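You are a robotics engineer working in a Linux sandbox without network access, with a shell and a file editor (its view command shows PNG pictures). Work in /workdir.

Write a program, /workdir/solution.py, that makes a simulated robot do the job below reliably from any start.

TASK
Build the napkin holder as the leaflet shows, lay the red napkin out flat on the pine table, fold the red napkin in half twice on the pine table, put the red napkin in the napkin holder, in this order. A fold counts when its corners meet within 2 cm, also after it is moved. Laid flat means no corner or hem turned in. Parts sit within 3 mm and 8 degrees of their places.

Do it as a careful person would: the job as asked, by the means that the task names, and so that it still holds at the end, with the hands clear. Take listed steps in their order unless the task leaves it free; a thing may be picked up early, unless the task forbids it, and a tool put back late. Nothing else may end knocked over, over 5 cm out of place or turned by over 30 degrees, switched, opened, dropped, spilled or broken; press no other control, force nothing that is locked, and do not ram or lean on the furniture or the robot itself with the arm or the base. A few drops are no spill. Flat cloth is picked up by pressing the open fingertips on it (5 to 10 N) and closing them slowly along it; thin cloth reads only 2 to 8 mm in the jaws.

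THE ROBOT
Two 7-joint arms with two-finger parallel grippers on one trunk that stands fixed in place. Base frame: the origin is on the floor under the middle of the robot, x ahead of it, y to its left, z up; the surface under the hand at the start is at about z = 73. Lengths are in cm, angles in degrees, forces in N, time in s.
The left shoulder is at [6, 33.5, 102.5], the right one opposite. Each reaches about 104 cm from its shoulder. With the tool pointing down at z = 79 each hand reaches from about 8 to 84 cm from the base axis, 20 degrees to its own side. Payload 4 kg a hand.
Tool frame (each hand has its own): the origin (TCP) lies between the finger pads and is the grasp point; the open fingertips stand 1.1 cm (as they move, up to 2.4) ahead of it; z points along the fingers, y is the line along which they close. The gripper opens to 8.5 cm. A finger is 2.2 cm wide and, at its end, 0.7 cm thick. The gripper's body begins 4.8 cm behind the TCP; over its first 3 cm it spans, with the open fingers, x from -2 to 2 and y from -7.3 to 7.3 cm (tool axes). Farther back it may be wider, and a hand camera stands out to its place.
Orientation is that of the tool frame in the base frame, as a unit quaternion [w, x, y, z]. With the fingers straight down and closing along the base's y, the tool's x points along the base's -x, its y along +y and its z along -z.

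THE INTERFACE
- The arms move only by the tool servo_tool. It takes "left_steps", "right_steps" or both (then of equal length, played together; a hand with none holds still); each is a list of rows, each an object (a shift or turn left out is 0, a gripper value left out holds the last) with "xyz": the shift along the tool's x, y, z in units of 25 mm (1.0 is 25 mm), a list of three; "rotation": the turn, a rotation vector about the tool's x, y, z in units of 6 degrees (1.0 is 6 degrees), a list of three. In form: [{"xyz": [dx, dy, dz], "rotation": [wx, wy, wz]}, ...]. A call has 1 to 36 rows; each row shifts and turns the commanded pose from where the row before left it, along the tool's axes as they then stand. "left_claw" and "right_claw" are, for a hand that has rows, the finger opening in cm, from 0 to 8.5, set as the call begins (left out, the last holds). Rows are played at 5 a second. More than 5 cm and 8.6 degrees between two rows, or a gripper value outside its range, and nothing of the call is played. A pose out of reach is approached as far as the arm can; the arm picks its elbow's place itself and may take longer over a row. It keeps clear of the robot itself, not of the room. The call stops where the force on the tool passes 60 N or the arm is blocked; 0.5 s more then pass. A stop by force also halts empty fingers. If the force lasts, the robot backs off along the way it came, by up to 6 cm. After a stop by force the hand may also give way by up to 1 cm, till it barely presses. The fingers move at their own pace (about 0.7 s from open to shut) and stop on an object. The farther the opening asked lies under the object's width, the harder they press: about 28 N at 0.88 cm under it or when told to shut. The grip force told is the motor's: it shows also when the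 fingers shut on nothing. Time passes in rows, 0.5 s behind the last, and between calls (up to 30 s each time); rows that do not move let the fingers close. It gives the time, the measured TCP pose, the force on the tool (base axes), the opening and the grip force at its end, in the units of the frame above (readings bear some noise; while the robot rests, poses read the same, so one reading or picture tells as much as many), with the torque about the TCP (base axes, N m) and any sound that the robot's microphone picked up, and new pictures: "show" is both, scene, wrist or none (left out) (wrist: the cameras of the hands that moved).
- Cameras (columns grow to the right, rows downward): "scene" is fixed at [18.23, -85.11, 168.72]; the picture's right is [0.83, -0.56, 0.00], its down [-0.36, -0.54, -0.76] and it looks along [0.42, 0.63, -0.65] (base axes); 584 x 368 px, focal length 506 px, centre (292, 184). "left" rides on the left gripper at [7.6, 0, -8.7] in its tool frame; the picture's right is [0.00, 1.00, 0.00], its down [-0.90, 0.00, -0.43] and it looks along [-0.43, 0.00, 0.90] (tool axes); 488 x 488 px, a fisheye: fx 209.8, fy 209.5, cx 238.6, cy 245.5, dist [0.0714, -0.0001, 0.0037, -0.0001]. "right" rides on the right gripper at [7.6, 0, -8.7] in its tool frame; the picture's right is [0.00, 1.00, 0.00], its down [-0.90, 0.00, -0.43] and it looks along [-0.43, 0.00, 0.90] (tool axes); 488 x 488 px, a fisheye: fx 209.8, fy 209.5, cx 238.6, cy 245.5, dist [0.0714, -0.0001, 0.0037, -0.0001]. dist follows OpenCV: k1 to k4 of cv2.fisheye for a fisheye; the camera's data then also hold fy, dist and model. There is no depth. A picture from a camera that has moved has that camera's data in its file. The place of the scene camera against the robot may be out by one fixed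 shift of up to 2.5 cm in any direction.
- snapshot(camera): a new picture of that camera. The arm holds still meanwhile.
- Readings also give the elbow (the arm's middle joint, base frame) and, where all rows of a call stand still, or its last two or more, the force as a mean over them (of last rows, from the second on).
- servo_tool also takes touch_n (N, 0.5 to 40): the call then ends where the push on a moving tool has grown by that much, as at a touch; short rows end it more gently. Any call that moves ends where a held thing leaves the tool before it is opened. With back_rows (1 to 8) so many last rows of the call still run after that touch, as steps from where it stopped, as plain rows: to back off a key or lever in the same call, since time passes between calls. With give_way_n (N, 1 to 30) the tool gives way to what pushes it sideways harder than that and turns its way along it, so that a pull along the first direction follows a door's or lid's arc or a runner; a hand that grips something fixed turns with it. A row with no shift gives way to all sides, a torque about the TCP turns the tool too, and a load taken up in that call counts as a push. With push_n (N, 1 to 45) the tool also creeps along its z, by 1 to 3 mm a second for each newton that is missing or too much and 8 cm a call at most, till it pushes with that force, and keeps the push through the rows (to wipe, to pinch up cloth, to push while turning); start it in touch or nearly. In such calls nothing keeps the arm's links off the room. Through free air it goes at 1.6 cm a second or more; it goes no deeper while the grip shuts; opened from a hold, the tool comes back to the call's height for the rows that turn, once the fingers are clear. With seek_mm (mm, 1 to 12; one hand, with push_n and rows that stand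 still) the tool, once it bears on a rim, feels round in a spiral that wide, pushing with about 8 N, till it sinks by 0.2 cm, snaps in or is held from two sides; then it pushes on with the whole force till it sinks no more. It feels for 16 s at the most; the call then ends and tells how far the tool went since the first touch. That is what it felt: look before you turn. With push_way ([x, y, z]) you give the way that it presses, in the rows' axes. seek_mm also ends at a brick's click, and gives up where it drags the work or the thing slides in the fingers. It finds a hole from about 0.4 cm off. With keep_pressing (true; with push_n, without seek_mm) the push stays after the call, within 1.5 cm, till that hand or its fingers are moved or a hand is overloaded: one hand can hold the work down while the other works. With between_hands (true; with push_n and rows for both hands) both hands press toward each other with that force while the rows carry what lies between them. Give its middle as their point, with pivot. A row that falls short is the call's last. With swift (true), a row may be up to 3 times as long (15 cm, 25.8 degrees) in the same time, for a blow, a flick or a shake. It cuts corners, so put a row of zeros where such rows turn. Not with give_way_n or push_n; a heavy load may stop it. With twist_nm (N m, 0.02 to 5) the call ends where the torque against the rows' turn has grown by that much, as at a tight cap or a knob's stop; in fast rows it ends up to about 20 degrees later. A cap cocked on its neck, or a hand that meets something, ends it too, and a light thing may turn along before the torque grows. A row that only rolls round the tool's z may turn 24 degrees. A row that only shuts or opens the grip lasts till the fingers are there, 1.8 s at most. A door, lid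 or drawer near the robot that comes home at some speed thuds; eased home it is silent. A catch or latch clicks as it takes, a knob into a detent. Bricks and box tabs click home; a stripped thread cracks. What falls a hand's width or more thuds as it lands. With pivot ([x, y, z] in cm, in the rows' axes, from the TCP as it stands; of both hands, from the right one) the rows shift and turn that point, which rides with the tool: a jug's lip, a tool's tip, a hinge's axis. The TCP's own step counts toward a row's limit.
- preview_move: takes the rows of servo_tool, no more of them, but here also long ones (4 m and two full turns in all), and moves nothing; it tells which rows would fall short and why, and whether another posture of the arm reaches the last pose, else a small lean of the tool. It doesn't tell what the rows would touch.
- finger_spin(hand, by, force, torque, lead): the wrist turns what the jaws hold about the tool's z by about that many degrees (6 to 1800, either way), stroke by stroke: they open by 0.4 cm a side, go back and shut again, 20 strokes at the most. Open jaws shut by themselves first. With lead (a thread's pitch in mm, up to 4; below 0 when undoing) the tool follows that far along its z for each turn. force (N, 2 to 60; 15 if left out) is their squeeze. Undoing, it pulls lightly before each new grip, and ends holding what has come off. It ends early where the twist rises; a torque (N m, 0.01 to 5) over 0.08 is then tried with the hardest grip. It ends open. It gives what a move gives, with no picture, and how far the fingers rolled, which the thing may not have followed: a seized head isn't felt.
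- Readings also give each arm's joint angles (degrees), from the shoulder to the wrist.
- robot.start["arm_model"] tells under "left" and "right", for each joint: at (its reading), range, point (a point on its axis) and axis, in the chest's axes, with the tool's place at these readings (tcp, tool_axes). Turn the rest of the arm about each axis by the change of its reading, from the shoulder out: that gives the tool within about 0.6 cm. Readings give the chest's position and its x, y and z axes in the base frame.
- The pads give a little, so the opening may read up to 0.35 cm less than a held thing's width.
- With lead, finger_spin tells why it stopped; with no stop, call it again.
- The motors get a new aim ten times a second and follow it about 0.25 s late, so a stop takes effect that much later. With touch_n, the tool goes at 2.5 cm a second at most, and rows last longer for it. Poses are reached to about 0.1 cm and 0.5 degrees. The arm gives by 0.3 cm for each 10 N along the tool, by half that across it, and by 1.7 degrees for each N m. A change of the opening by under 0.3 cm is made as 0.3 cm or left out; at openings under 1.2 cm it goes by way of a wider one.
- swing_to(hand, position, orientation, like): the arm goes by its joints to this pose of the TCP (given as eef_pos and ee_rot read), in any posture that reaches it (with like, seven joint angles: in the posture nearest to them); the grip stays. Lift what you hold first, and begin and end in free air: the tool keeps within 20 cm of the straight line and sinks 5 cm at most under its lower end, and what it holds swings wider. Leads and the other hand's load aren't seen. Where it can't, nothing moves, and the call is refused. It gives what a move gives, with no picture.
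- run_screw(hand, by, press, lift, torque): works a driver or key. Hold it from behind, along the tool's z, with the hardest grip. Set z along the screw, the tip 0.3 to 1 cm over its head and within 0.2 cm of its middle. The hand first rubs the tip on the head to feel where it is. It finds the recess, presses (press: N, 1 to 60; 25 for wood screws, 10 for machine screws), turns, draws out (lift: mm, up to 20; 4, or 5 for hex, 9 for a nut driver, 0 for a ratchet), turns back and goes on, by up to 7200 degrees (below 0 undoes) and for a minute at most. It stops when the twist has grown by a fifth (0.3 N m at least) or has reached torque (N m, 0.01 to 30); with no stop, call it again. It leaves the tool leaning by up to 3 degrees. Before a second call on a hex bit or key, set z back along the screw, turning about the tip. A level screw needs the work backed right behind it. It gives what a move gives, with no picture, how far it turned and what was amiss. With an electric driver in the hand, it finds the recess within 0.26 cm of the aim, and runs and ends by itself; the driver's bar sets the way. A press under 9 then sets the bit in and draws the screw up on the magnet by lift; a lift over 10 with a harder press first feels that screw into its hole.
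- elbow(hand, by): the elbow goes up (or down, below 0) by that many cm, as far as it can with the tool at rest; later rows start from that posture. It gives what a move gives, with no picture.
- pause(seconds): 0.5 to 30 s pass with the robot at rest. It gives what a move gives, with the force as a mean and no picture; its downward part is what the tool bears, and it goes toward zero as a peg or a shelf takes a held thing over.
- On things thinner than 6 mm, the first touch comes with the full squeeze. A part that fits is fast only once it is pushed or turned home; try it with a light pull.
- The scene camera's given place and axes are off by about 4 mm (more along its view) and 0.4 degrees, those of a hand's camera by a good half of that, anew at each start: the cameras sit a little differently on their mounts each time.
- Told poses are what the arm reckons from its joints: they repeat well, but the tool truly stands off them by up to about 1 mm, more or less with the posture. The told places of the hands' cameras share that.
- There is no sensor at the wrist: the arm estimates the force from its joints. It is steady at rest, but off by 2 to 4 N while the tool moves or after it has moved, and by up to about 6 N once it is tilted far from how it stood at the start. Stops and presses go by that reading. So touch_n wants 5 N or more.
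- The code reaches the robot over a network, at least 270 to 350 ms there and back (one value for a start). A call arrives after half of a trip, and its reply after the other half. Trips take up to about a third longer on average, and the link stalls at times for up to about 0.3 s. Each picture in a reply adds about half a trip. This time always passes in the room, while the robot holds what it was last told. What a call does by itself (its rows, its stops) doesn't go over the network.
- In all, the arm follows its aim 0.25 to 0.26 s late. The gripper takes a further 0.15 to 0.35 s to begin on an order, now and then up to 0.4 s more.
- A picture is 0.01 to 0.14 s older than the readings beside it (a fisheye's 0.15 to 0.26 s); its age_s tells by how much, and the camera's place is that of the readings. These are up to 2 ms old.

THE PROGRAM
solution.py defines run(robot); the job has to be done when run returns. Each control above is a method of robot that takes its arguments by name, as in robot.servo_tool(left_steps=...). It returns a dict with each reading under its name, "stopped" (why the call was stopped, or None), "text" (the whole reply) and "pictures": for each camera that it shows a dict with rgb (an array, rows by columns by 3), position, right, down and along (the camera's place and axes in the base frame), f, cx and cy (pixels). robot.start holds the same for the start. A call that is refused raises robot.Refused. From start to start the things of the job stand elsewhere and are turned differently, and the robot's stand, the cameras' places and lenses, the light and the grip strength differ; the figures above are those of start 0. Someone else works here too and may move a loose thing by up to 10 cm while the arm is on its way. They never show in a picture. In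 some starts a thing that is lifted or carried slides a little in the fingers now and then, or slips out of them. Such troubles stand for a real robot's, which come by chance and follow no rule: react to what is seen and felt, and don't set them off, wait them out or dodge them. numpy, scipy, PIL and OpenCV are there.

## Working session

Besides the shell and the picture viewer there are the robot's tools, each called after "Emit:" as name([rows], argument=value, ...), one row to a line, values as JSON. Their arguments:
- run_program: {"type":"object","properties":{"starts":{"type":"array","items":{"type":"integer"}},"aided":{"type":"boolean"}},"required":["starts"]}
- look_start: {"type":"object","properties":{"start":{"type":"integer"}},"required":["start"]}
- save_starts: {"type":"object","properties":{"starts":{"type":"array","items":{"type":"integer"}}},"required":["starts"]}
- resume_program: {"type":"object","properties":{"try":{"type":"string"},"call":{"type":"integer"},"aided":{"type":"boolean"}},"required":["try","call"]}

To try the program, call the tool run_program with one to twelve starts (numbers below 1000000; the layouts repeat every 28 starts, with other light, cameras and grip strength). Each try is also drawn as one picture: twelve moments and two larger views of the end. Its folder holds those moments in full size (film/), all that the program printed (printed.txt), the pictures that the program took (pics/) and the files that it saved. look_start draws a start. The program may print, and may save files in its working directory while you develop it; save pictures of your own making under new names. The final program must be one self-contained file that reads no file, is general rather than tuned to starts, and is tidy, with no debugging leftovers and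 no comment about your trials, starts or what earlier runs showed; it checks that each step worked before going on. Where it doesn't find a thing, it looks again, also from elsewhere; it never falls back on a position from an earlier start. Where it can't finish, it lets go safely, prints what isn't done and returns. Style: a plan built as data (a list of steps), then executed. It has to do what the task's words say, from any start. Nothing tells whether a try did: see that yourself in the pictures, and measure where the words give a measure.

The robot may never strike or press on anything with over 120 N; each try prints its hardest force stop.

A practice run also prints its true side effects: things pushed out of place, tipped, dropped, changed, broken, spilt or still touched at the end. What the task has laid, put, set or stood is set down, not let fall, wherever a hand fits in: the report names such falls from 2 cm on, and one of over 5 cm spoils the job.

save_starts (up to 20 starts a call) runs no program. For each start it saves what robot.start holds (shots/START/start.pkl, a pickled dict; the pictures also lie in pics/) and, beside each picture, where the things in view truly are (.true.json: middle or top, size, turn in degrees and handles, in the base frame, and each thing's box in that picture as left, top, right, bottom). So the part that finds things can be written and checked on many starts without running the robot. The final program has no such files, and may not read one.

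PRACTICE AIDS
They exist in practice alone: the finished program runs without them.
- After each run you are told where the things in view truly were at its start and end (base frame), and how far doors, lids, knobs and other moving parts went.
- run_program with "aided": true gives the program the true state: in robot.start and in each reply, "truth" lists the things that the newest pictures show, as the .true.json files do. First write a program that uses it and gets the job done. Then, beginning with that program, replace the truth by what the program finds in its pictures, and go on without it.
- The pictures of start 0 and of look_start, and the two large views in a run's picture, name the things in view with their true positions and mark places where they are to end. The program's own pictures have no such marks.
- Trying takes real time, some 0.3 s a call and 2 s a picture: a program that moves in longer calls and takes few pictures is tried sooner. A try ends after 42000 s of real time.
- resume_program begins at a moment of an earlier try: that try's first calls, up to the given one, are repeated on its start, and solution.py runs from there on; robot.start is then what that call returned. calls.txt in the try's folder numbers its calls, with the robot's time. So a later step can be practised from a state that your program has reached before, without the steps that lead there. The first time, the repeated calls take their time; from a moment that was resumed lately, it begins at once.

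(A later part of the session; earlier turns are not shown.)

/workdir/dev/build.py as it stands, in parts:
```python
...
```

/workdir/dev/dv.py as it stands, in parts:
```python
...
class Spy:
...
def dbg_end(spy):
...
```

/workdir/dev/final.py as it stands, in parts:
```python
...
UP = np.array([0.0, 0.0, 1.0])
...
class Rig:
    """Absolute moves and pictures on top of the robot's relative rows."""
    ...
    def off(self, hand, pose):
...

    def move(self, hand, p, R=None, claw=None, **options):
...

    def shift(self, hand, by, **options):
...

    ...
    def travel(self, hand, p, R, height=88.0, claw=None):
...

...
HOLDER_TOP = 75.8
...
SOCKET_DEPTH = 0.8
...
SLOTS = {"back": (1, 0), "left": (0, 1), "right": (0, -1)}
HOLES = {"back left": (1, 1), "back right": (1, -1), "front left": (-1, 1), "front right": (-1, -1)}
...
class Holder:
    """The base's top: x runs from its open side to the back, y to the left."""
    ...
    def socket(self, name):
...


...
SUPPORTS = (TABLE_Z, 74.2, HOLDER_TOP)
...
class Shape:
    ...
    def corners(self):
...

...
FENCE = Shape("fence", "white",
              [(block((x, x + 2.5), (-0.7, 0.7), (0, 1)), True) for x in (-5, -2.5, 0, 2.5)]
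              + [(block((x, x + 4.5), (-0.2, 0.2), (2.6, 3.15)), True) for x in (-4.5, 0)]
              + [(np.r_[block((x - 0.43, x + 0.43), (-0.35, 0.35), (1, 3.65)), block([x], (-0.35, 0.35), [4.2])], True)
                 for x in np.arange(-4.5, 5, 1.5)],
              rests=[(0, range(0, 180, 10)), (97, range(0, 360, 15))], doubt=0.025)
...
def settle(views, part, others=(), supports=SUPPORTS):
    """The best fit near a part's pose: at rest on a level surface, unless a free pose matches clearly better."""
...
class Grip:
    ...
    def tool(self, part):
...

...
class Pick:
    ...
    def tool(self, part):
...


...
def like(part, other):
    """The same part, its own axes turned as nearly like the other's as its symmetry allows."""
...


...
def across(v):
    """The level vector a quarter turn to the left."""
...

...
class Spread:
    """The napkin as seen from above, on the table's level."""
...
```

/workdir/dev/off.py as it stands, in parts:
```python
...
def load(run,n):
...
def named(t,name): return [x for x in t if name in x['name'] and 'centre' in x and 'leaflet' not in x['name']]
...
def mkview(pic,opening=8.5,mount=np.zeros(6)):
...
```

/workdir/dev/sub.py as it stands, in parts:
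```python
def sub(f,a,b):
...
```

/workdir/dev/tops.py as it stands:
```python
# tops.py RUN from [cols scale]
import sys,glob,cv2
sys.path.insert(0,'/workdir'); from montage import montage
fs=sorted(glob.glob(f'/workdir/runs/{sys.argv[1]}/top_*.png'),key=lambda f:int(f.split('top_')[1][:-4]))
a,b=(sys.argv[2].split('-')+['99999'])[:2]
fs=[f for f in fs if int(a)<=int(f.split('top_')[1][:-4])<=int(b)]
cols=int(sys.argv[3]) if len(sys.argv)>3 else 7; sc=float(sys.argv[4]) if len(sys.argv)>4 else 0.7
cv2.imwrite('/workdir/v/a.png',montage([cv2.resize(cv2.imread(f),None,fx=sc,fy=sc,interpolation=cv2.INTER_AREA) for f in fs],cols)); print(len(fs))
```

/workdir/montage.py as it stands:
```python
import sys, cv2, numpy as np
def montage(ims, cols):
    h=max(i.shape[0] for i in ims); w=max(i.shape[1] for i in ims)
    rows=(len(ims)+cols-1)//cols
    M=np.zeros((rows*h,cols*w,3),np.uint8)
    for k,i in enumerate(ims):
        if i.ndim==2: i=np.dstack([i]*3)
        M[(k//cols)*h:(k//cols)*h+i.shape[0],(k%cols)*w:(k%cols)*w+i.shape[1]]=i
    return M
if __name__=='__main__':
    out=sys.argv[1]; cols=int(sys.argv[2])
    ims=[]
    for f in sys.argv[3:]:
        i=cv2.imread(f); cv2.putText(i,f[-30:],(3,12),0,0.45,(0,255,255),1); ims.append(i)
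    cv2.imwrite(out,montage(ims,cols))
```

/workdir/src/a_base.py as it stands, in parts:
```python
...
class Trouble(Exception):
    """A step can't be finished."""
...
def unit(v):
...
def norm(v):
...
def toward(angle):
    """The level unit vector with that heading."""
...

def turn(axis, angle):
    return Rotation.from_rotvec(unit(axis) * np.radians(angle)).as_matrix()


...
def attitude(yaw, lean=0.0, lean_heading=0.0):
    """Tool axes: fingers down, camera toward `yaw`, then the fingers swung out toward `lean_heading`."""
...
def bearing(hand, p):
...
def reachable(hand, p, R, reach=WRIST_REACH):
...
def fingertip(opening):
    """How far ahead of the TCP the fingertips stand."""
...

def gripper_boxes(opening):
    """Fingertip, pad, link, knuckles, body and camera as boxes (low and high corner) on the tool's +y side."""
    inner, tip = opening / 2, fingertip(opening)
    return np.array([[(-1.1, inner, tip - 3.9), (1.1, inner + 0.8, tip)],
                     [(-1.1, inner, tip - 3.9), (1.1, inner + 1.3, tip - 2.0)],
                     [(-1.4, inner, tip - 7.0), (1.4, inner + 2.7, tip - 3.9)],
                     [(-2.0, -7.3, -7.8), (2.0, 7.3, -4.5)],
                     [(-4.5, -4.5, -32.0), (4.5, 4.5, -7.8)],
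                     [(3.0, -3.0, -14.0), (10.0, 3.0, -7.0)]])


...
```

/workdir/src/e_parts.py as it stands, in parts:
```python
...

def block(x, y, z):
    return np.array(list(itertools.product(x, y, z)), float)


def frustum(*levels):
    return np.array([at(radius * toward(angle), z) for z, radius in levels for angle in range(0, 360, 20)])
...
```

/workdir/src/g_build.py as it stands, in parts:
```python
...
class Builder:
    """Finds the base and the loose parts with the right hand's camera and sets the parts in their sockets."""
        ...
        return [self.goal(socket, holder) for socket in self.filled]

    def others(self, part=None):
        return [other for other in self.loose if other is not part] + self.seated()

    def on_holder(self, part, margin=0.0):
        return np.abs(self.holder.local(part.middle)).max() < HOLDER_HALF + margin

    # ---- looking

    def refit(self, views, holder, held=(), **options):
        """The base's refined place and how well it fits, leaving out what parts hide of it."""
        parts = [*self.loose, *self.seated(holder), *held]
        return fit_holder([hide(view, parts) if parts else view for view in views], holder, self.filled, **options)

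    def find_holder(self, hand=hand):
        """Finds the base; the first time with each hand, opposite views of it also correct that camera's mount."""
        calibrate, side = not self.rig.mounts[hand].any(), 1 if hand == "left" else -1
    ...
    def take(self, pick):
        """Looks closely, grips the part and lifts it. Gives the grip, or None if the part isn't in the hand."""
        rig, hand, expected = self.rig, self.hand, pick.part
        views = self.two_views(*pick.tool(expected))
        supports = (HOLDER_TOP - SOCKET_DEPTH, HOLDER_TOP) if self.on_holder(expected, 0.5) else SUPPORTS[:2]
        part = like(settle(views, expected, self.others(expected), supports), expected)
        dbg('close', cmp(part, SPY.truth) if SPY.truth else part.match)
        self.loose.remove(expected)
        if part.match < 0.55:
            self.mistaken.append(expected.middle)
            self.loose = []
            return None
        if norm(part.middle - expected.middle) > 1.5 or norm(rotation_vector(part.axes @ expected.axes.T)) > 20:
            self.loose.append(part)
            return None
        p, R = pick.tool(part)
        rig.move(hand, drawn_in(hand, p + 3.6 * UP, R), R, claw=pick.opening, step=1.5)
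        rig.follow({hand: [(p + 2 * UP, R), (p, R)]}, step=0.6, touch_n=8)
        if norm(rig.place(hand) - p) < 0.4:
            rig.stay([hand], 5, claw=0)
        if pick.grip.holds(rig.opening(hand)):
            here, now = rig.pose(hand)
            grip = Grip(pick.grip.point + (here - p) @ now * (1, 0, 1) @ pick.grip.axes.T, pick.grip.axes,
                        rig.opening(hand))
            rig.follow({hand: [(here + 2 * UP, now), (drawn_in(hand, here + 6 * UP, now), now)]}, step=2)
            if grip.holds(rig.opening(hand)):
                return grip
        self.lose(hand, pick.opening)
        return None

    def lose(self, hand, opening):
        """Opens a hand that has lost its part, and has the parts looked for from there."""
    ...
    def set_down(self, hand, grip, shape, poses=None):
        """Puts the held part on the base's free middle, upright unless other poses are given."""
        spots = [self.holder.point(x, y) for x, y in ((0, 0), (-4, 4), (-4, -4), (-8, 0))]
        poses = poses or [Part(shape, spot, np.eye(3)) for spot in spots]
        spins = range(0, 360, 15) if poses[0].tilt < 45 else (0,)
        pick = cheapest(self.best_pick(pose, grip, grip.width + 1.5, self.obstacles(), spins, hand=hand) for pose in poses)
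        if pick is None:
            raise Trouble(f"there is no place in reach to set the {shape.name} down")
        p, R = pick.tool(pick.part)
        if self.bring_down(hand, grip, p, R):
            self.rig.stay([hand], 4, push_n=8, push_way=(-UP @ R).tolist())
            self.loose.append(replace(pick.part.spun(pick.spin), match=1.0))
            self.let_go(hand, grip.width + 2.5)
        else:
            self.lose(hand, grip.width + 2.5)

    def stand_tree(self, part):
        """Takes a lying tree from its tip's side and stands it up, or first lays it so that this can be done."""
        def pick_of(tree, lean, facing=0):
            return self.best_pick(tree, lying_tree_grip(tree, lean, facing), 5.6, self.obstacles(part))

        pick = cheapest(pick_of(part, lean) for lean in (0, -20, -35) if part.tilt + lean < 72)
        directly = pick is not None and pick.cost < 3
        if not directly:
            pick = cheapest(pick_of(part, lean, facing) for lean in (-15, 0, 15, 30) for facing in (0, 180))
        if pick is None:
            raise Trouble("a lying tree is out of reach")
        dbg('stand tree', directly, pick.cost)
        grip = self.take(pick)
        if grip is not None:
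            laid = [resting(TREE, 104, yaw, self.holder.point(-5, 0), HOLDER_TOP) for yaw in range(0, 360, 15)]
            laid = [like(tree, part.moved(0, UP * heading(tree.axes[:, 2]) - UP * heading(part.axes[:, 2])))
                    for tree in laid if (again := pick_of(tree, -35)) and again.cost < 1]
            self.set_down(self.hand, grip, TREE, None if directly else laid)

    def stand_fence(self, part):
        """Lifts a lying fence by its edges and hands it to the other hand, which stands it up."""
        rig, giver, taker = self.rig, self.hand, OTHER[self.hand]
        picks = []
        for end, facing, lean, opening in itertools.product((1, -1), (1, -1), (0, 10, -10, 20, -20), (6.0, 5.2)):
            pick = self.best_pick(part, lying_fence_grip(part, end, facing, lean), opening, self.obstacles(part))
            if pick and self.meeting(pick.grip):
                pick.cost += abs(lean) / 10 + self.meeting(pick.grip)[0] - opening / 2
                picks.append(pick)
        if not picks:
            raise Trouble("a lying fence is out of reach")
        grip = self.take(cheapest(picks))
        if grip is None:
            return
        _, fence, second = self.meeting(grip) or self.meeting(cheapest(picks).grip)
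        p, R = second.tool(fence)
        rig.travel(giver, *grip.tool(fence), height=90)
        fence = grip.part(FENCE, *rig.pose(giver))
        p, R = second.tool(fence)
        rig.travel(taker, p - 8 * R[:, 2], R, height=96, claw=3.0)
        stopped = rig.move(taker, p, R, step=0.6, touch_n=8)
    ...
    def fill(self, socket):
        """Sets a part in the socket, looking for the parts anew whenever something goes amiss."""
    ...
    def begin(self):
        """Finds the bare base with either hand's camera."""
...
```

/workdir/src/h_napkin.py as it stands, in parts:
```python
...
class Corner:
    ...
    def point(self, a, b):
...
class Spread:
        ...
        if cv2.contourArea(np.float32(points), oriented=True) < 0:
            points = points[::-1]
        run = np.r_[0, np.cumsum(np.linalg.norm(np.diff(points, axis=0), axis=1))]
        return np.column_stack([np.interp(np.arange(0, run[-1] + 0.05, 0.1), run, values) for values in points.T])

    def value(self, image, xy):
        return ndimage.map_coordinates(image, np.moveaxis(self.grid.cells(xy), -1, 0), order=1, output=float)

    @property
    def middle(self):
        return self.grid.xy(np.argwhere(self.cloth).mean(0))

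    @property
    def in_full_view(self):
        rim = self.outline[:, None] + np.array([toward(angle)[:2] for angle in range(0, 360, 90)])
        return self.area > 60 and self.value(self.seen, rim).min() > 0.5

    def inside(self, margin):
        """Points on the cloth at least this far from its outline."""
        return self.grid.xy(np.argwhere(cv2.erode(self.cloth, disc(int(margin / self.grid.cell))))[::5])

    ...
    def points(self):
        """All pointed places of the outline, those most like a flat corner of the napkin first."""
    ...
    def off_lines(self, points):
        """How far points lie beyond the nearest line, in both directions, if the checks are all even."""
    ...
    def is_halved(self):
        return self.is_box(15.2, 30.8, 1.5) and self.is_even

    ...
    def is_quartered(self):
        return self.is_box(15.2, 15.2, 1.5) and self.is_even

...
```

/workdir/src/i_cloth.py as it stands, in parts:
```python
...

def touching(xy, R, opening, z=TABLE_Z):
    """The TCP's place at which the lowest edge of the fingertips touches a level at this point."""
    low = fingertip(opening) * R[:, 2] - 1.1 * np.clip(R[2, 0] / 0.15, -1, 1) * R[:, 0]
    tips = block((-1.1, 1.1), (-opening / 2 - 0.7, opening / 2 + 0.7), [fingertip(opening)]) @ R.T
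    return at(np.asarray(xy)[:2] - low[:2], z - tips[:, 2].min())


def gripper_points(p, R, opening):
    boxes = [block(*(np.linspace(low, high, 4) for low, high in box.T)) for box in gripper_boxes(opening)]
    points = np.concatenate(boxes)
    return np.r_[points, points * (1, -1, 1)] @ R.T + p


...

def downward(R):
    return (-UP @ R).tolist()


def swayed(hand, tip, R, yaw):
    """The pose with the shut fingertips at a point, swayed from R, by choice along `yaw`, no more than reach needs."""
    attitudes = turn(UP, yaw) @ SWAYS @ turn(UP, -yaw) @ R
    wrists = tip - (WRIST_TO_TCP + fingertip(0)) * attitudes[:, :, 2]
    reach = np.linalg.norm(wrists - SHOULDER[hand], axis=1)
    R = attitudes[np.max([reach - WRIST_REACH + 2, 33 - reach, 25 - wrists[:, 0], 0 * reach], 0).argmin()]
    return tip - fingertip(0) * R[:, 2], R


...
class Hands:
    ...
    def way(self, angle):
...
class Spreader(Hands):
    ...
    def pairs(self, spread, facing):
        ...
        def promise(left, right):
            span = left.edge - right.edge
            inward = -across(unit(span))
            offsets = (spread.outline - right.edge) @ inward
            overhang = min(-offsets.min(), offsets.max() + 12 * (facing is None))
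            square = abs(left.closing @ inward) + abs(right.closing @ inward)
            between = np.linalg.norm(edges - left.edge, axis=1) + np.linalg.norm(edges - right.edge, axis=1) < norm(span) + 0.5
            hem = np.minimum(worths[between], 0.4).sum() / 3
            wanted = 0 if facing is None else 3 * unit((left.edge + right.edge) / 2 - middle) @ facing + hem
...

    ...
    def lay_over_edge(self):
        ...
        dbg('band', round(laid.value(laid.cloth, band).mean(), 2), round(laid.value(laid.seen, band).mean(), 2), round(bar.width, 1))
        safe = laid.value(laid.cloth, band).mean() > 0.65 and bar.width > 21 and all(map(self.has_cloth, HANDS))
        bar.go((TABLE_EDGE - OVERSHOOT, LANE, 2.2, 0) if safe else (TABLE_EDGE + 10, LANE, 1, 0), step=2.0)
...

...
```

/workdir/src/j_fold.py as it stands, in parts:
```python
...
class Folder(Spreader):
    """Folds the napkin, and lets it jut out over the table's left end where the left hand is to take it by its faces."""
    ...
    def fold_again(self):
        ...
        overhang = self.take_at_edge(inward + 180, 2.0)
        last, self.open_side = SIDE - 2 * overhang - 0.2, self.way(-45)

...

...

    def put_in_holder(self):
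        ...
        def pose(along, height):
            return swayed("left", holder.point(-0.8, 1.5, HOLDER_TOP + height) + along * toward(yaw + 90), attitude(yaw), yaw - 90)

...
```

View /workdir/v/a.png

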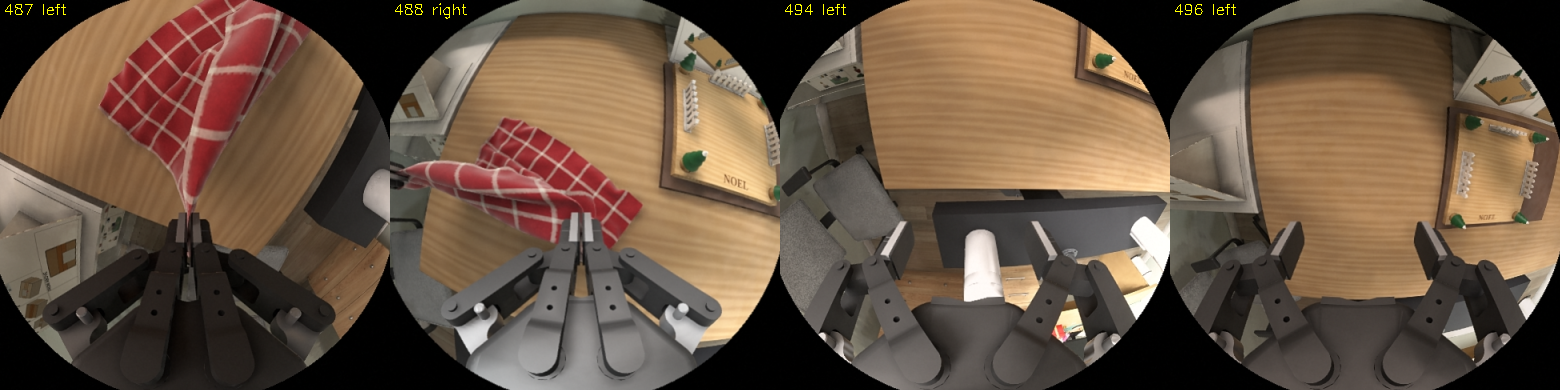

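```bash
cd /workdir && cat dev/off.py; cat dev/res.py; cat > dev/t_band.py <<'E'
exec(open('/workdir/dev/off.py').read())
import re,os
from multiprocessing import Pool
def one(a):
    d,n,band,width,nxt,prev=a
    try:
        pl,t=pickle.load(open(f'{d}/pic_{n-1:03d}.pkl','rb')); pr,_=pickle.load(open(f'{d}/pic_{n:03d}.pkl','rb'))
        vs=[mkview(pl['left'],mount=np.load(d+'/mount.npy')),mkview(pr['right'])]
    except Exception as e: return None
    tips=[v.tool[0]+fingertip(0)*v.tool[1][:,2] for v in vs]; m=(tips[0]+tips[1])/2; fw=-across(unit((tips[0]-tips[1])[:2]))
    s=Spread(vs,m[:2]+2*fw); xy=s.grid.xy(np.argwhere(s.cloth)); u=(xy-m[:2])@fw-22
    return round((u>-15).sum()/64),round((u>-8).sum()/64),round(np.percentile(u,99),1),band,width,prev,nxt,d.split('/')[-1],n
jobs=[]
for d in sorted(glob.glob('/workdir/runs/*')):
    if not os.path.exists(d+'/log.txt'): continue
    L=open(d+'/log.txt').read().split('\n'); n=0; prev=None
    for i,l in enumerate(L):
        if l[:1].isdigit(): n=int(l.split()[0])
        m=re.match(r'\s+>> look \d+ ([\d.]+)',l)
        if m: prev=float(m[1])
        m=re.match(r'\s+>> band ([\d.]+) ([\d.]+) ([\d.]+)',l)
        if m:
            nx=[float(k[1]) for k in (re.match(r'\s+>> look \d+ ([\d.]+)',x) for x in L[i:i+28]) if k]
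            jobs.append((d,n,float(m[1]),float(m[3]),nx[:2],prev))
R=sorted(filter(None,Pool(6).map(one,jobs))); print(len(R))
for r in R[:75]: print(*r)
print(np.percentile([r[0] for r in R],[10,25,50,75,90]))
E
python dev/t_band.py
```

```text
# offline helpers
exec(open('/workdir/dev/dv.py').read())
import sys; sys.path.insert(0,'/workdir')
from montage import montage
def load(run,n):
    d=sorted(glob.glob(f'/workdir/runs/*{run}'))[-1]
    return pickle.load(open(f'{d}/pic_{n:03d}.pkl','rb'))
def named(t,name): return [x for x in t if name in x['name'] and 'centre' in x and 'leaflet' not in x['name']]
def bgr(a): return np.clip(a,0,255).astype(np.uint8)[...,::-1].copy()
STARTS=[2,5,6,7,8,13,16,20,22,25,26,27]

CAM=np.array([[0,1,0],[-0.903,0,-0.43],[-0.43,0,0.903]]).T
def mkview(pic,opening=8.5,mount=np.zeros(6)):
    told=np.column_stack([pic[k] for k in ("right","down","along")]); R=told@CAM.T
    return View(pic,pic.get('tool',(np.array(pic['position'])-R@[7.6,0,-8.7],R)),pic.get('opening',opening),mount)
def centre(p): return p.points([0,0,2.1 if p.shape is FENCE else 3.2])
def cmp(p,t):
    ts=named(t,p.shape.name); b=min(ts,key=lambda x:norm(centre(p)-x['centre']))
    dy=wrap(heading(p.axes[:,0])-b['yaw'],180) if p.shape is FENCE else 0
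    return f"{np.round(centre(p)-b['centre'],1).tolist()} y{dy:.0f} t{p.tilt:.0f}/{b['tilt']} m{p.match:.2f}"
def overlay(v,parts):
    im=cv2.resize(bgr(v.rgb),None,fx=2,fy=2)
    for p in parts:
        s=cv2.resize(silhouette(v,p,np.zeros(2,int),np.array([488,488])),None,fx=2,fy=2)
        cs,_=cv2.findContours((s>0.5).astype(np.uint8),cv2.RETR_LIST,cv2.CHAIN_APPROX_NONE); cv2.drawContours(im,cs,-1,(255,0,255),1)
    return im
# head for resumed tests: true holder, stored mount
exec(open('/workdir/dev/off.py').read())
import os,json,random
START=int(os.getcwd().split('start')[-1].split('_')[0]); random.seed(START)
def resumed(robot,src):
    global SPY,FRAME
    SPY=spy=Spy(robot); rig=Rig(spy); b=Builder(rig); T=[]
    for f in glob.glob(f'/workdir/shots/{START%28}/**/*.true.json',recursive=True):
        j=json.load(open(f)); T+=j if isinstance(j,list) else j.get('things',[])
    h=[x for x in T if x['name']=='napkin holder' and 'centre' in x][0]
    FRAME=b.holder=b.frame=Holder(np.array(h['centre'][:2]),h['yaw']+90); b.filled=[*SLOTS,*HOLES]
    rig.mounts['left']=np.load(f'/workdir/runs/{src}_start{START}/mount.npy')
    s=Folder(rig,b); s.table=b.frame; spy.snapshot(camera='left')
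    return spy,rig,b,s
79
0 0 -19.8 0.0 29.1 0.48 [0.35] 046_start20 505
0 0 -19.2 0.0 29.0 0.33 [0.29, 0.29] 046_start20 547
0 0 -19.1 0.0 24.6 0.35 [0.33, 0.33] 046_start20 525
0 0 -17.3 0.0 29.0 0.5 [0.39] 046_start2 361
0 0 -17.1 0.0 29.0 0.39 [0.39] 046_start2 381
0 0 -16.6 0.0 29.0 0.29 [0.43, 0.45] 046_start2 421
0 0 -16.1 0.0 29.0 0.39 [0.29] 046_start2 401
0 0 -15.9 0.0 29.0 0.29 [0.28] 046_start20 569
0 0 -15.5 0.01 25.2 0.32 [0.3] 046_start4 358
4 0 -14.7 0.05 26.6 0.34 [0.51] 046_start2 970
5 0 -14.8 0.07 29.0 0.45 [0.44] 046_start2 453
5 0 -14.4 0.06 14.8 0.25 [0.3] 046_start2 859
8 0 -14.6 0.08 29.0 0.28 [0.51] 046_start20 589
11 0 -13.1 0.19 29.0 0.44 [0.39] 046_start2 473
18 0 -12.7 0.15 29.0 0.33 [0.46] 046_start20 413
25 0 -12.4 0.18 29.0 0.33 [0.57] 046_start4 316
38 0 -12.3 0.36 17.2 0.3 [0.4] 046_start4 378
48 0 -13.1 0.41 25.9 0.39 [0.65] 046_start3 950
57 15 -4.8 0.14 14.4 0.3 [0.32, 0.31] 046_start2 879
58 0 -9.8 0.48 29.0 0.46 [0.64] 046_start20 433
64 0 -10.1 0.51 20.2 0.4 [0.55, 0.55] 046_start4 398
73 0 -11.5 0.59 19.4 0.26 [0.58] 046_start2 1076
115 13 -6.0 0.54 16.4 0.51 [0.57] 046_start20 609
142 14 -6.8 0.86 23.0 0.75 [] 046_start4 488
179 111 2.8 0.17 28.4 0.82 [0.34, 0.34] 046_start2 947
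193 103 0.7 0.13 29.0 0.87 [0.25, 0.25] 046_start2 1046
196 29 -5.5 0.96 29.0 0.64 [0.67, 1.0] 042_start8 34
200 137 6.7 0.17 24.7 0.97 [0.25, 0.25] 046_start2 829
208 29 -5.6 1.0 29.0 0.63 [0.67, 1.0] 042_start23 38
212 27 -7.1 1.0 20.4 0.39 [0.7] 046_start2 493
218 81 -3.8 0.85 17.7 0.64 [0.6] 042_start6 56
221 15 -7.3 1.0 29.0 0.5 [0.69, 0.97] 046_start2 796
221 28 -6.8 1.0 18.1 0.51 [0.8] 046_start2 990
224 66 -5.1 0.99 21.7 0.31 [0.59, 0.82] 046_start2 911
226 127 0.6 0.28 29.0 0.57 [0.32, 0.32] 046_start4 336
228 35 -6.6 1.0 26.0 0.58 [0.68, 0.89] 046_start2 1096
243 28 -6.6 1.0 30.7 0.89 [0.69, 0.96] 046_start2 1161
245 43 -5.3 1.0 29.0 0.61 [0.68, 0.99] 046_start7 253
252 51 -4.6 1.0 29.0 0.58 [0.75, 0.99] 046_start20 317
256 87 -3.7 0.87 15.7 0.6 [0.65] 042_start6 76
258 50 -6.1 0.98 25.0 0.64 [0.74, 0.99] 046_start20 453
260 48 -6.1 1.0 29.0 0.57 [0.71, 0.98] 046_start20 629
262 103 -2.0 0.98 15.4 0.55 [0.63] 046_start4 428
264 81 -4.2 1.0 24.6 0.7 [0.72, 0.95] 046_start2 513
268 72 -5.4 1.0 27.8 0.8 [0.69, 0.87] 046_start2 1010
268 116 -2.7 0.91 17.2 0.67 [0.64] 042_start6 36
292 78 -4.3 1.0 29.0 0.6 [0.73, 0.98] 042_start20 34
305 138 -2.2 0.97 17.4 0.63 [0.72] 046_start4 448
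306 112 -3.5 1.0 19.9 0.72 [0.75] 046_start4 468
312 112 -3.2 1.0 24.2 0.63 [0.74, 0.99] 046_start1 236
319 105 -4.2 0.94 29.0 0.98 [0.78, 0.99] 046_start2 578
323 136 -3.1 1.0 24.3 0.89 [0.7, 0.89] 046_start2 1129
332 119 -3.8 1.0 29.0 0.65 [0.82, 0.82] 042_start25 36
333 119 -3.7 1.0 25.8 0.79 [0.82, 1.0] 042_start0 34
336 120 -4.0 1.0 27.5 0.96 [0.79, 0.99] 046_start2 1196
339 124 -3.8 1.0 29.0 0.51 [0.79, 1.0] 046_start3 1025
341 123 -4.0 0.97 29.0 0.99 [0.78, 0.99] 046_start2 696
347 129 -4.0 1.0 30.5 0.99 [0.8, 1.0] 046_start2 610
347 133 -3.4 1.0 29.0 0.65 [0.77, 0.97] 042_start6 96
352 136 -3.3 1.0 29.7 0.97 [0.81, 1.0] 042_start6 128
356 143 -2.9 1.0 25.3 0.66 [0.79, 0.99] 042_start9 36
362 141 -3.3 1.0 29.8 0.95 [0.81, 0.98] 046_start2 545
364 150 -2.9 1.0 25.8 0.65 [0.8, 0.99] 046_start9 297
367 157 -2.7 1.0 23.4 0.65 [0.78, 0.99] 046_start3 970
369 155 -3.1 1.0 27.9 0.65 [0.81, 1.0] 046_start4 220
383 166 -2.8 1.0 29.0 0.99 [0.84, 0.99] 046_start7 288
384 169 -2.0 1.0 29.0 0.51 [0.82, 0.99] 046_start2 662
385 170 -2.5 1.0 27.5 0.72 [0.81, 1.0] 046_start2 308
387 170 -2.6 1.0 29.0 0.55 [0.8, 0.99] 046_start11 287
387 175 -2.3 1.0 27.7 0.67 [0.81, 1.0] 046_start3 844
388 173 -2.5 1.0 29.0 0.65 [0.8, 0.99] 042_start17 34
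391 181 -2.2 1.0 25.5 0.57 [0.84, 0.99] 042_start10 34
397 182 -2.2 1.0 29.0 0.69 [0.8, 1.0] 046_start13 263
397 183 -2.0 1.0 29.0 0.73 [0.8, 0.99] 042_start12 36
400 183 -2.2 1.0 29.0 0.66 [0.8, 1.0] 042_start5 36
[  0.   61.  256.  349.5 388.6]
```

```bash
cd /workdir && python dev/tops.py 046_start2 320 10 0.52; grep -h "pinched" runs/046_start2/log.txt | tr -d '\n' | sed 's/ *>> pinched//g'
```

```text
65
 [0.19, 0.19] [0.16, 0.16] [0.27, 0.27] [0.16, 0.35] [0.19, 0.35] [0.24, 0.16] [0.16] [0.24, 0.27] [0.24, 0.24] [0.27, 0.27] [0.19, 0.35] [0.19, 0.16] [0.16, 0.27] [0.19, 0.19] [0.24, 0.19] [0.19, 0.19] [0.19, 0.24] [0.16, 0.84] [0.16, 0.16] [0.19, 0.19] [0.19, 0.84] [0.24, 0.16] [0.27, 0.41] [0.35, 0.27] [0.19] [0.19, 0.32] [0.24, 0.32] [0.16, 0.19] [0.27, 0.19] [0.27, 0.16] [0.19, 0.16] [0.24, 0.24] [0.19, 0.32] [0.19, 0.27] [0.24, 0.27] [0.24, 0.24] [0.16, 0.19]
```

View /workdir/v/a.png

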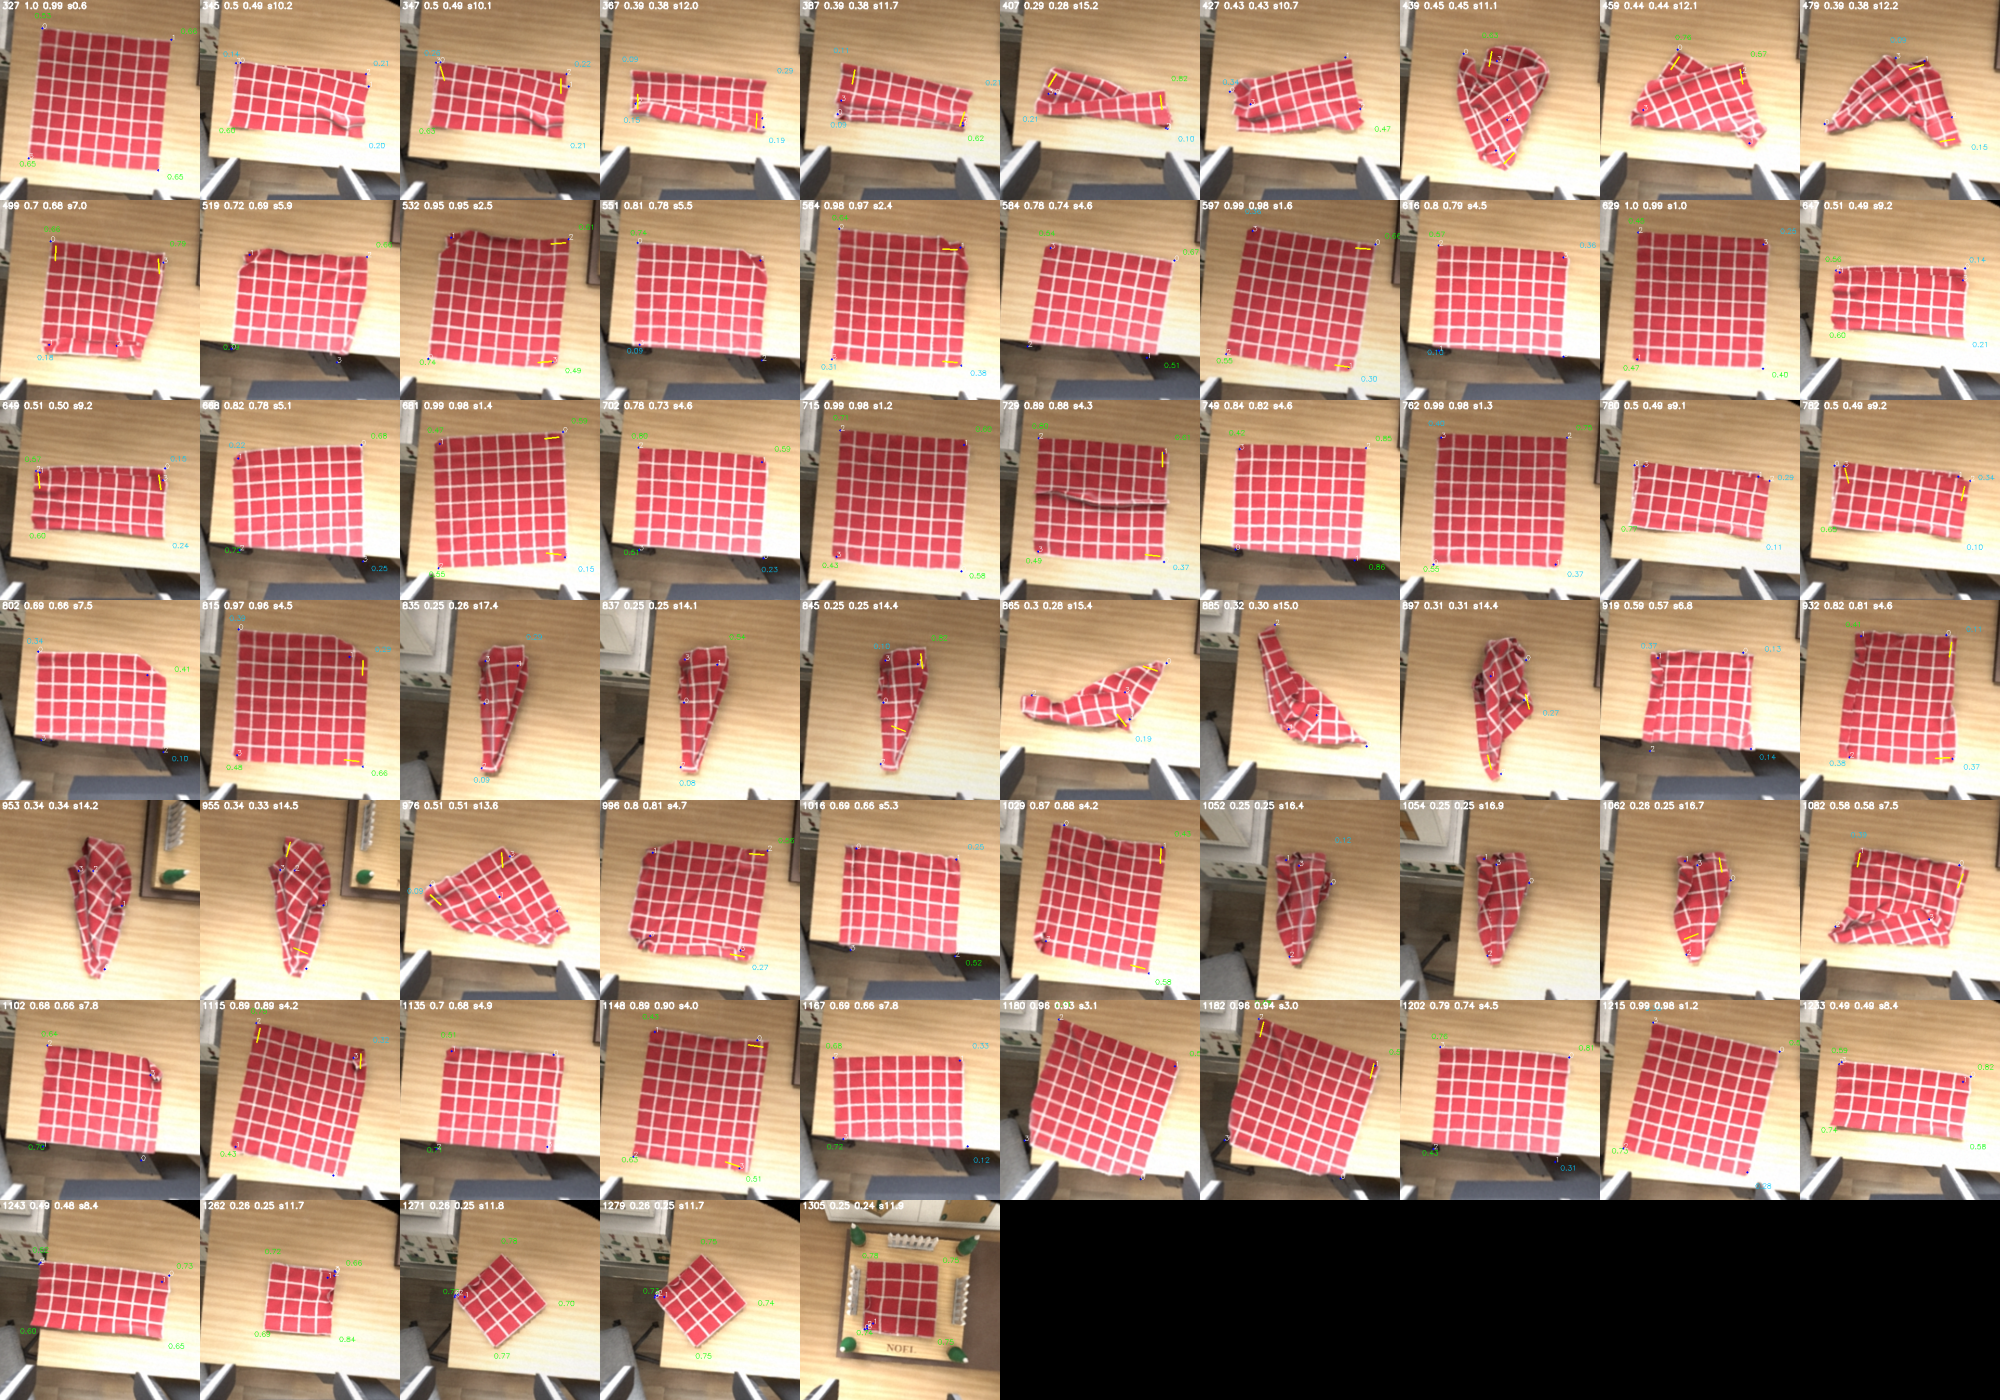

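```bash
cd /workdir && cat dev/sub.py && python - <<'E'
exec(open('dev/sub.py').read())
sub('src/g_build.py','''        supports = (HOLDER_TOP - SOCKET_DEPTH, HOLDER_TOP) if self.on_holder(expected, 0.5) else SUPPORTS[:2]
        part = like(settle(views, expected, self.others(expected), supports), expected)''','''        part = like(settle(views, expected, self.others(expected), self.supports(expected)), expected)''')
sub('src/g_build.py','''    # ---- looking
''','''    def supports(self, part):
        """The levels on which a part may rest where it is."""
        if any(norm((part.foot - self.holder.socket(name))[:2]) < 1.2 for name in (*SLOTS, *HOLES)):
            return HOLDER_TOP - SOCKET_DEPTH, HOLDER_TOP
        return SUPPORTS[2:] if self.on_holder(part, 0.5) else SUPPORTS[:2]

    # ---- looking
''')
sub('src/g_build.py','''        if pick is None:
            raise Trouble("a lying tree is out of reach")
''','''        if pick is None:
            self.draw_nearer(part)
            return
''')
sub('src/g_build.py','''        if not picks:
            raise Trouble("a lying fence is out of reach")
''','''        if not picks:
            self.draw_nearer(part)
            return
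''')
sub('src/g_build.py','''    def stand_tree(self, part):''','''    def draw_nearer(self, part):
        """Sets the shut fingertips on a lying part that can't be gripped where it is, and draws it toward the arm."""
        rig, hand, out = self.rig, self.hand, bearing(self.hand, part.middle)
        spot = part.points((0, 0, 1.8)) if part.shape is FENCE else part.points((0, 0, 2.2)) + 2.2 * toward(out)
        poses = [(touching(spot, R, 0.0, spot[2]), R) for R in (attitude(out, lean, out) for lean in range(0, 50, 5))]
        poses = [(p, R) for p, R in poses if reachable(hand, p + 2 * UP, R)]
        if not poses:
            raise Trouble(f"a lying {part.shape.name} is out of reach")
        p, R = poses[0]
        pressing = {"push_n": 5.0, "push_way": downward(R)} if part.shape is FENCE else {}
        rig.travel(hand, p + 4 * UP, R, claw=0.0)
        rig.move(hand, p, R, step=0.4, touch_n=6)
        rig.shift(hand, -7 * toward(out), step=0.5, **pressing or {"touch_n": 8})
        self.lose(hand, 0.0)

    def stand_tree(self, part):''')
sub('src/j_fold.py','SIDE - 2 * overhang - 0.2','SIDE - 2 * overhang + 0.6')
sub('src/j_fold.py','''            return swayed("left", holder.point(-0.8, 1.5, HOLDER_TOP + height) + along * toward(yaw + 90), attitude(yaw), yaw - 90)''','''            tip = holder.point(0, 0.7, HOLDER_TOP + height) + along * toward(yaw + 90)
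            return swayed("left", tip, attitude(yaw), yaw - 90)''')
sub('src/i_cloth.py','mean() > 0.65 and','mean() > 0.93 and')
sub('src/i_cloth.py','''            between = np.linalg.norm(edges - left.edge, axis=1) + np.linalg.norm(edges - right.edge, axis=1) < norm(span) + 0.5
''','''            between = sum(np.linalg.norm(edges - hold.edge, axis=1) for hold in (left, right)) < norm(span) + 0.5
''')
sub('src/h_napkin.py','''    @property
    def is_even(self):
        """Whether the top layer has no pleat and its checks end at the outline's corners."""
        return self.pleats < 0.9 and np.linalg.norm(self.off_lines(self.box), axis=1).max() < 1.3
''','''    def is_even(self, slack):
        """Whether the top layer has no pleat and its checks end at the outline's corners."""
        return self.pleats < 0.9 and np.linalg.norm(self.off_lines(self.box), axis=1).max() < slack
''')
sub('src/h_napkin.py','30.8, 1.5) and self.is_even','30.8, 1.5) and self.is_even(1.4)')
sub('src/h_napkin.py','15.2, 15.2, 1.5) and self.is_even','15.2, 15.2, 1.8) and self.is_even(1.8)')
E
grep -n "(-UP @" src/*.py
cat > dev/sol_full.py <<'E'
exec(open('/workdir/dev/off.py').read())
import os,traceback
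START=int(os.getcwd().split('start')[-1].split('_')[0])
real_run=run
CAP=1250; REDO=False
class Cap(Exception): pass
_call=Rig.call
def call(self,c,**a):
    if self.reading['clock']>CAP: raise Cap('time')
    return _call(self,c,**a)
Rig.call=call
_lay=Folder.lay_flat
def lay(self):
    if not REDO and self.open_side.any(): raise Cap('redo')
    return _lay(self)
Folder.lay_flat=lay
def run(robot):
    global SPY,FRAME
    SPY=spy=Spy(robot)
    if spy.truth:
        spy.snapshot(camera='scene'); h=named(spy.truth,'napkin holder')[0]; FRAME=Holder(np.array(h['centre'][:2]),h['yaw']+90)
    try: real_run(spy)
    except Cap as e: print('CAP',e,spy.n)
    except Exception: print(traceback.format_exc()[-500:])
    if spy.truth: dbg_end(spy)
E
cp dev/sol_full.py solution.py; python dev/build.py
```

```text
def sub(f,a,b):
    f='/workdir/'+f; s=open(f).read(); assert s.count(a)==1,(f,a,s.count(a)); open(f,'w').write(s.replace(a,b))
def between(f,a,b,new):
    f='/workdir/'+f; s=open(f).read(); i=s.index(a); j=s.index(b,i) if b else len(s); open(f,'w').write(s[:i]+new+s[j:])
src/g_build.py:245:        rig.stay([hand], 4, push_n=12, push_way=(-UP @ R).tolist())
src/g_build.py:275:                rig.stay([hand], 3, push_n=8, push_way=(-UP @ way[-1][1]).tolist())
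src/g_build.py:295:            self.rig.stay([hand], 4, push_n=8, push_way=(-UP @ R).tolist())
src/i_cloth.py:45:    return (-UP @ R).tolist()
unused [] long [] 2084 lines
```

```bash
cd /workdir && python - <<'E'
exec(open('dev/sub.py').read())
s=open('src/i_cloth.py').read()
i=s.index('def touching('); j=s.index('def gripper_points'); t=s[i:j]
k=s.index('def downward('); l=s.index('def swayed'); d=s[k:l]
open('src/i_cloth.py','w').write(s.replace(t,'').replace(d,''))
sub('src/a_base.py','def gripper_boxes(',t+d+'def gripper_boxes(')
b='''def block(x, y, z):
    return np.array(list(itertools.product(x, y, z)), float)


'''
sub('src/e_parts.py',b,''); sub('src/a_base.py','def turn(axis',b+'def turn(axis')
s=open('src/g_build.py').read().replace('(-UP @ R).tolist()','downward(R)').replace('(-UP @ way[-1][1]).tolist()','downward(way[-1][1])'); open('src/g_build.py','w').write(s)
E
cat > solution.py <<'E'
exec(open('/workdir/dev/off.py').read())
def run(robot):
    global SPY
    SPY=spy=Spy(robot); rig=Rig(spy); b=Builder(rig); b.filled=['back','left']; spy.snapshot(camera='scene')
    b.begin(); print(b.fill('right'))
E
python dev/build.py
```

```text
unused [] long [] 2084 lines
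```

Emit:
resume_program(try="046_start27", call=82, aided=true)

```text
start 27: the program ran to its end; ended at 384 s after 86 calls; force stops 0; side effects: none; picture: runs/047_start27/film.png
truly, at the start (base frame, cm): napkin holder middle [67.0, -9.9, 75.0], turned -92.0 degrees; long picket fence middle [75.7, -27.8, 76.3], turned -12.0 degrees; long picket fence middle [65.8, -33.9, 76.3], turned -178.0 degrees; long picket fence middle [76.1, -43.5, 75.8], turned -39.0 degrees; turned green tree middle [61.0, -39.6, 77.4], turned -33.0 degrees; turned green tree middle [67.1, -44.0, 76.2], turned 18.0 degrees; turned green tree middle [49.7, -27.4, 76.2], turned 81.0 degrees; turned green tree middle [49.7, -35.4, 76.2], turned 8.0 degrees; red napkin middle [72.0, 29.5, 74.4], its own corners [[76.4, 33.6, 73.1], [79.7, 25.1, 73.4], [70.3, 23.3, 73.1], [62.7, 39.7, 73.2]], 36% lying open; pine table top [63.2, -31.1, 73.0], turned -92.0 degrees; napkin holder top [67.0, -9.9, 75.8], turned -92.0 degrees; brown project board middle [66.7, -18.2, 73.6], turned -92.0 degrees; green t-shirt middle [74.7, -68.4, 76.3], its own corners (two of the hem, then the upper outer ends) [[68.1, -68.8, 73.1], [73.0, -68.5, 73.1], [77.7, -78.5, 73.1], [69.5, -60.9, 73.1]], the middle of its top edge [82.5, -70.0, 73.2], 19% lying open
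truly, at the end (base frame, cm): napkin holder middle [66.9, -10.1, 75.0], turned -92.0 degrees; long picket fence middle [78.1, -10.5, 77.1], turned 88.0 degrees; long picket fence middle [67.3, 1.1, 77.1], turned 178.0 degrees; long picket fence middle [66.4, -21.2, 77.1], turned 178.0 degrees; turned green tree middle [61.0, -39.6, 77.4], turned -33.0 degrees; turned green tree middle [66.0, -44.0, 76.2], turned 20.0 degrees; turned green tree middle [49.7, -27.4, 76.2], turned 81.0 degrees; turned green tree middle [49.7, -35.4, 76.2], turned 8.0 degrees; red napkin middle [72.0, 29.5, 74.4], its own corners [[76.4, 33.6, 73.1], [79.7, 25.1, 73.4], [70.3, 23.3, 73.1], [62.7, 39.7, 73.2]], 36% lying open; pine table top [63.2, -31.1, 73.0], turned -92.0 degrees; napkin holder top [66.9, -10.1, 75.8], turned -92.0 degrees; brown project board middle [66.7, -18.2, 73.6], turned -92.0 degrees; napkin holder leaflet middle [93.6, -21.8, 86.3], turned -92.0 degrees
True
```

```bash
cd /workdir && cp dev/sol_full.py solution.py
```

```text
(no output)
```

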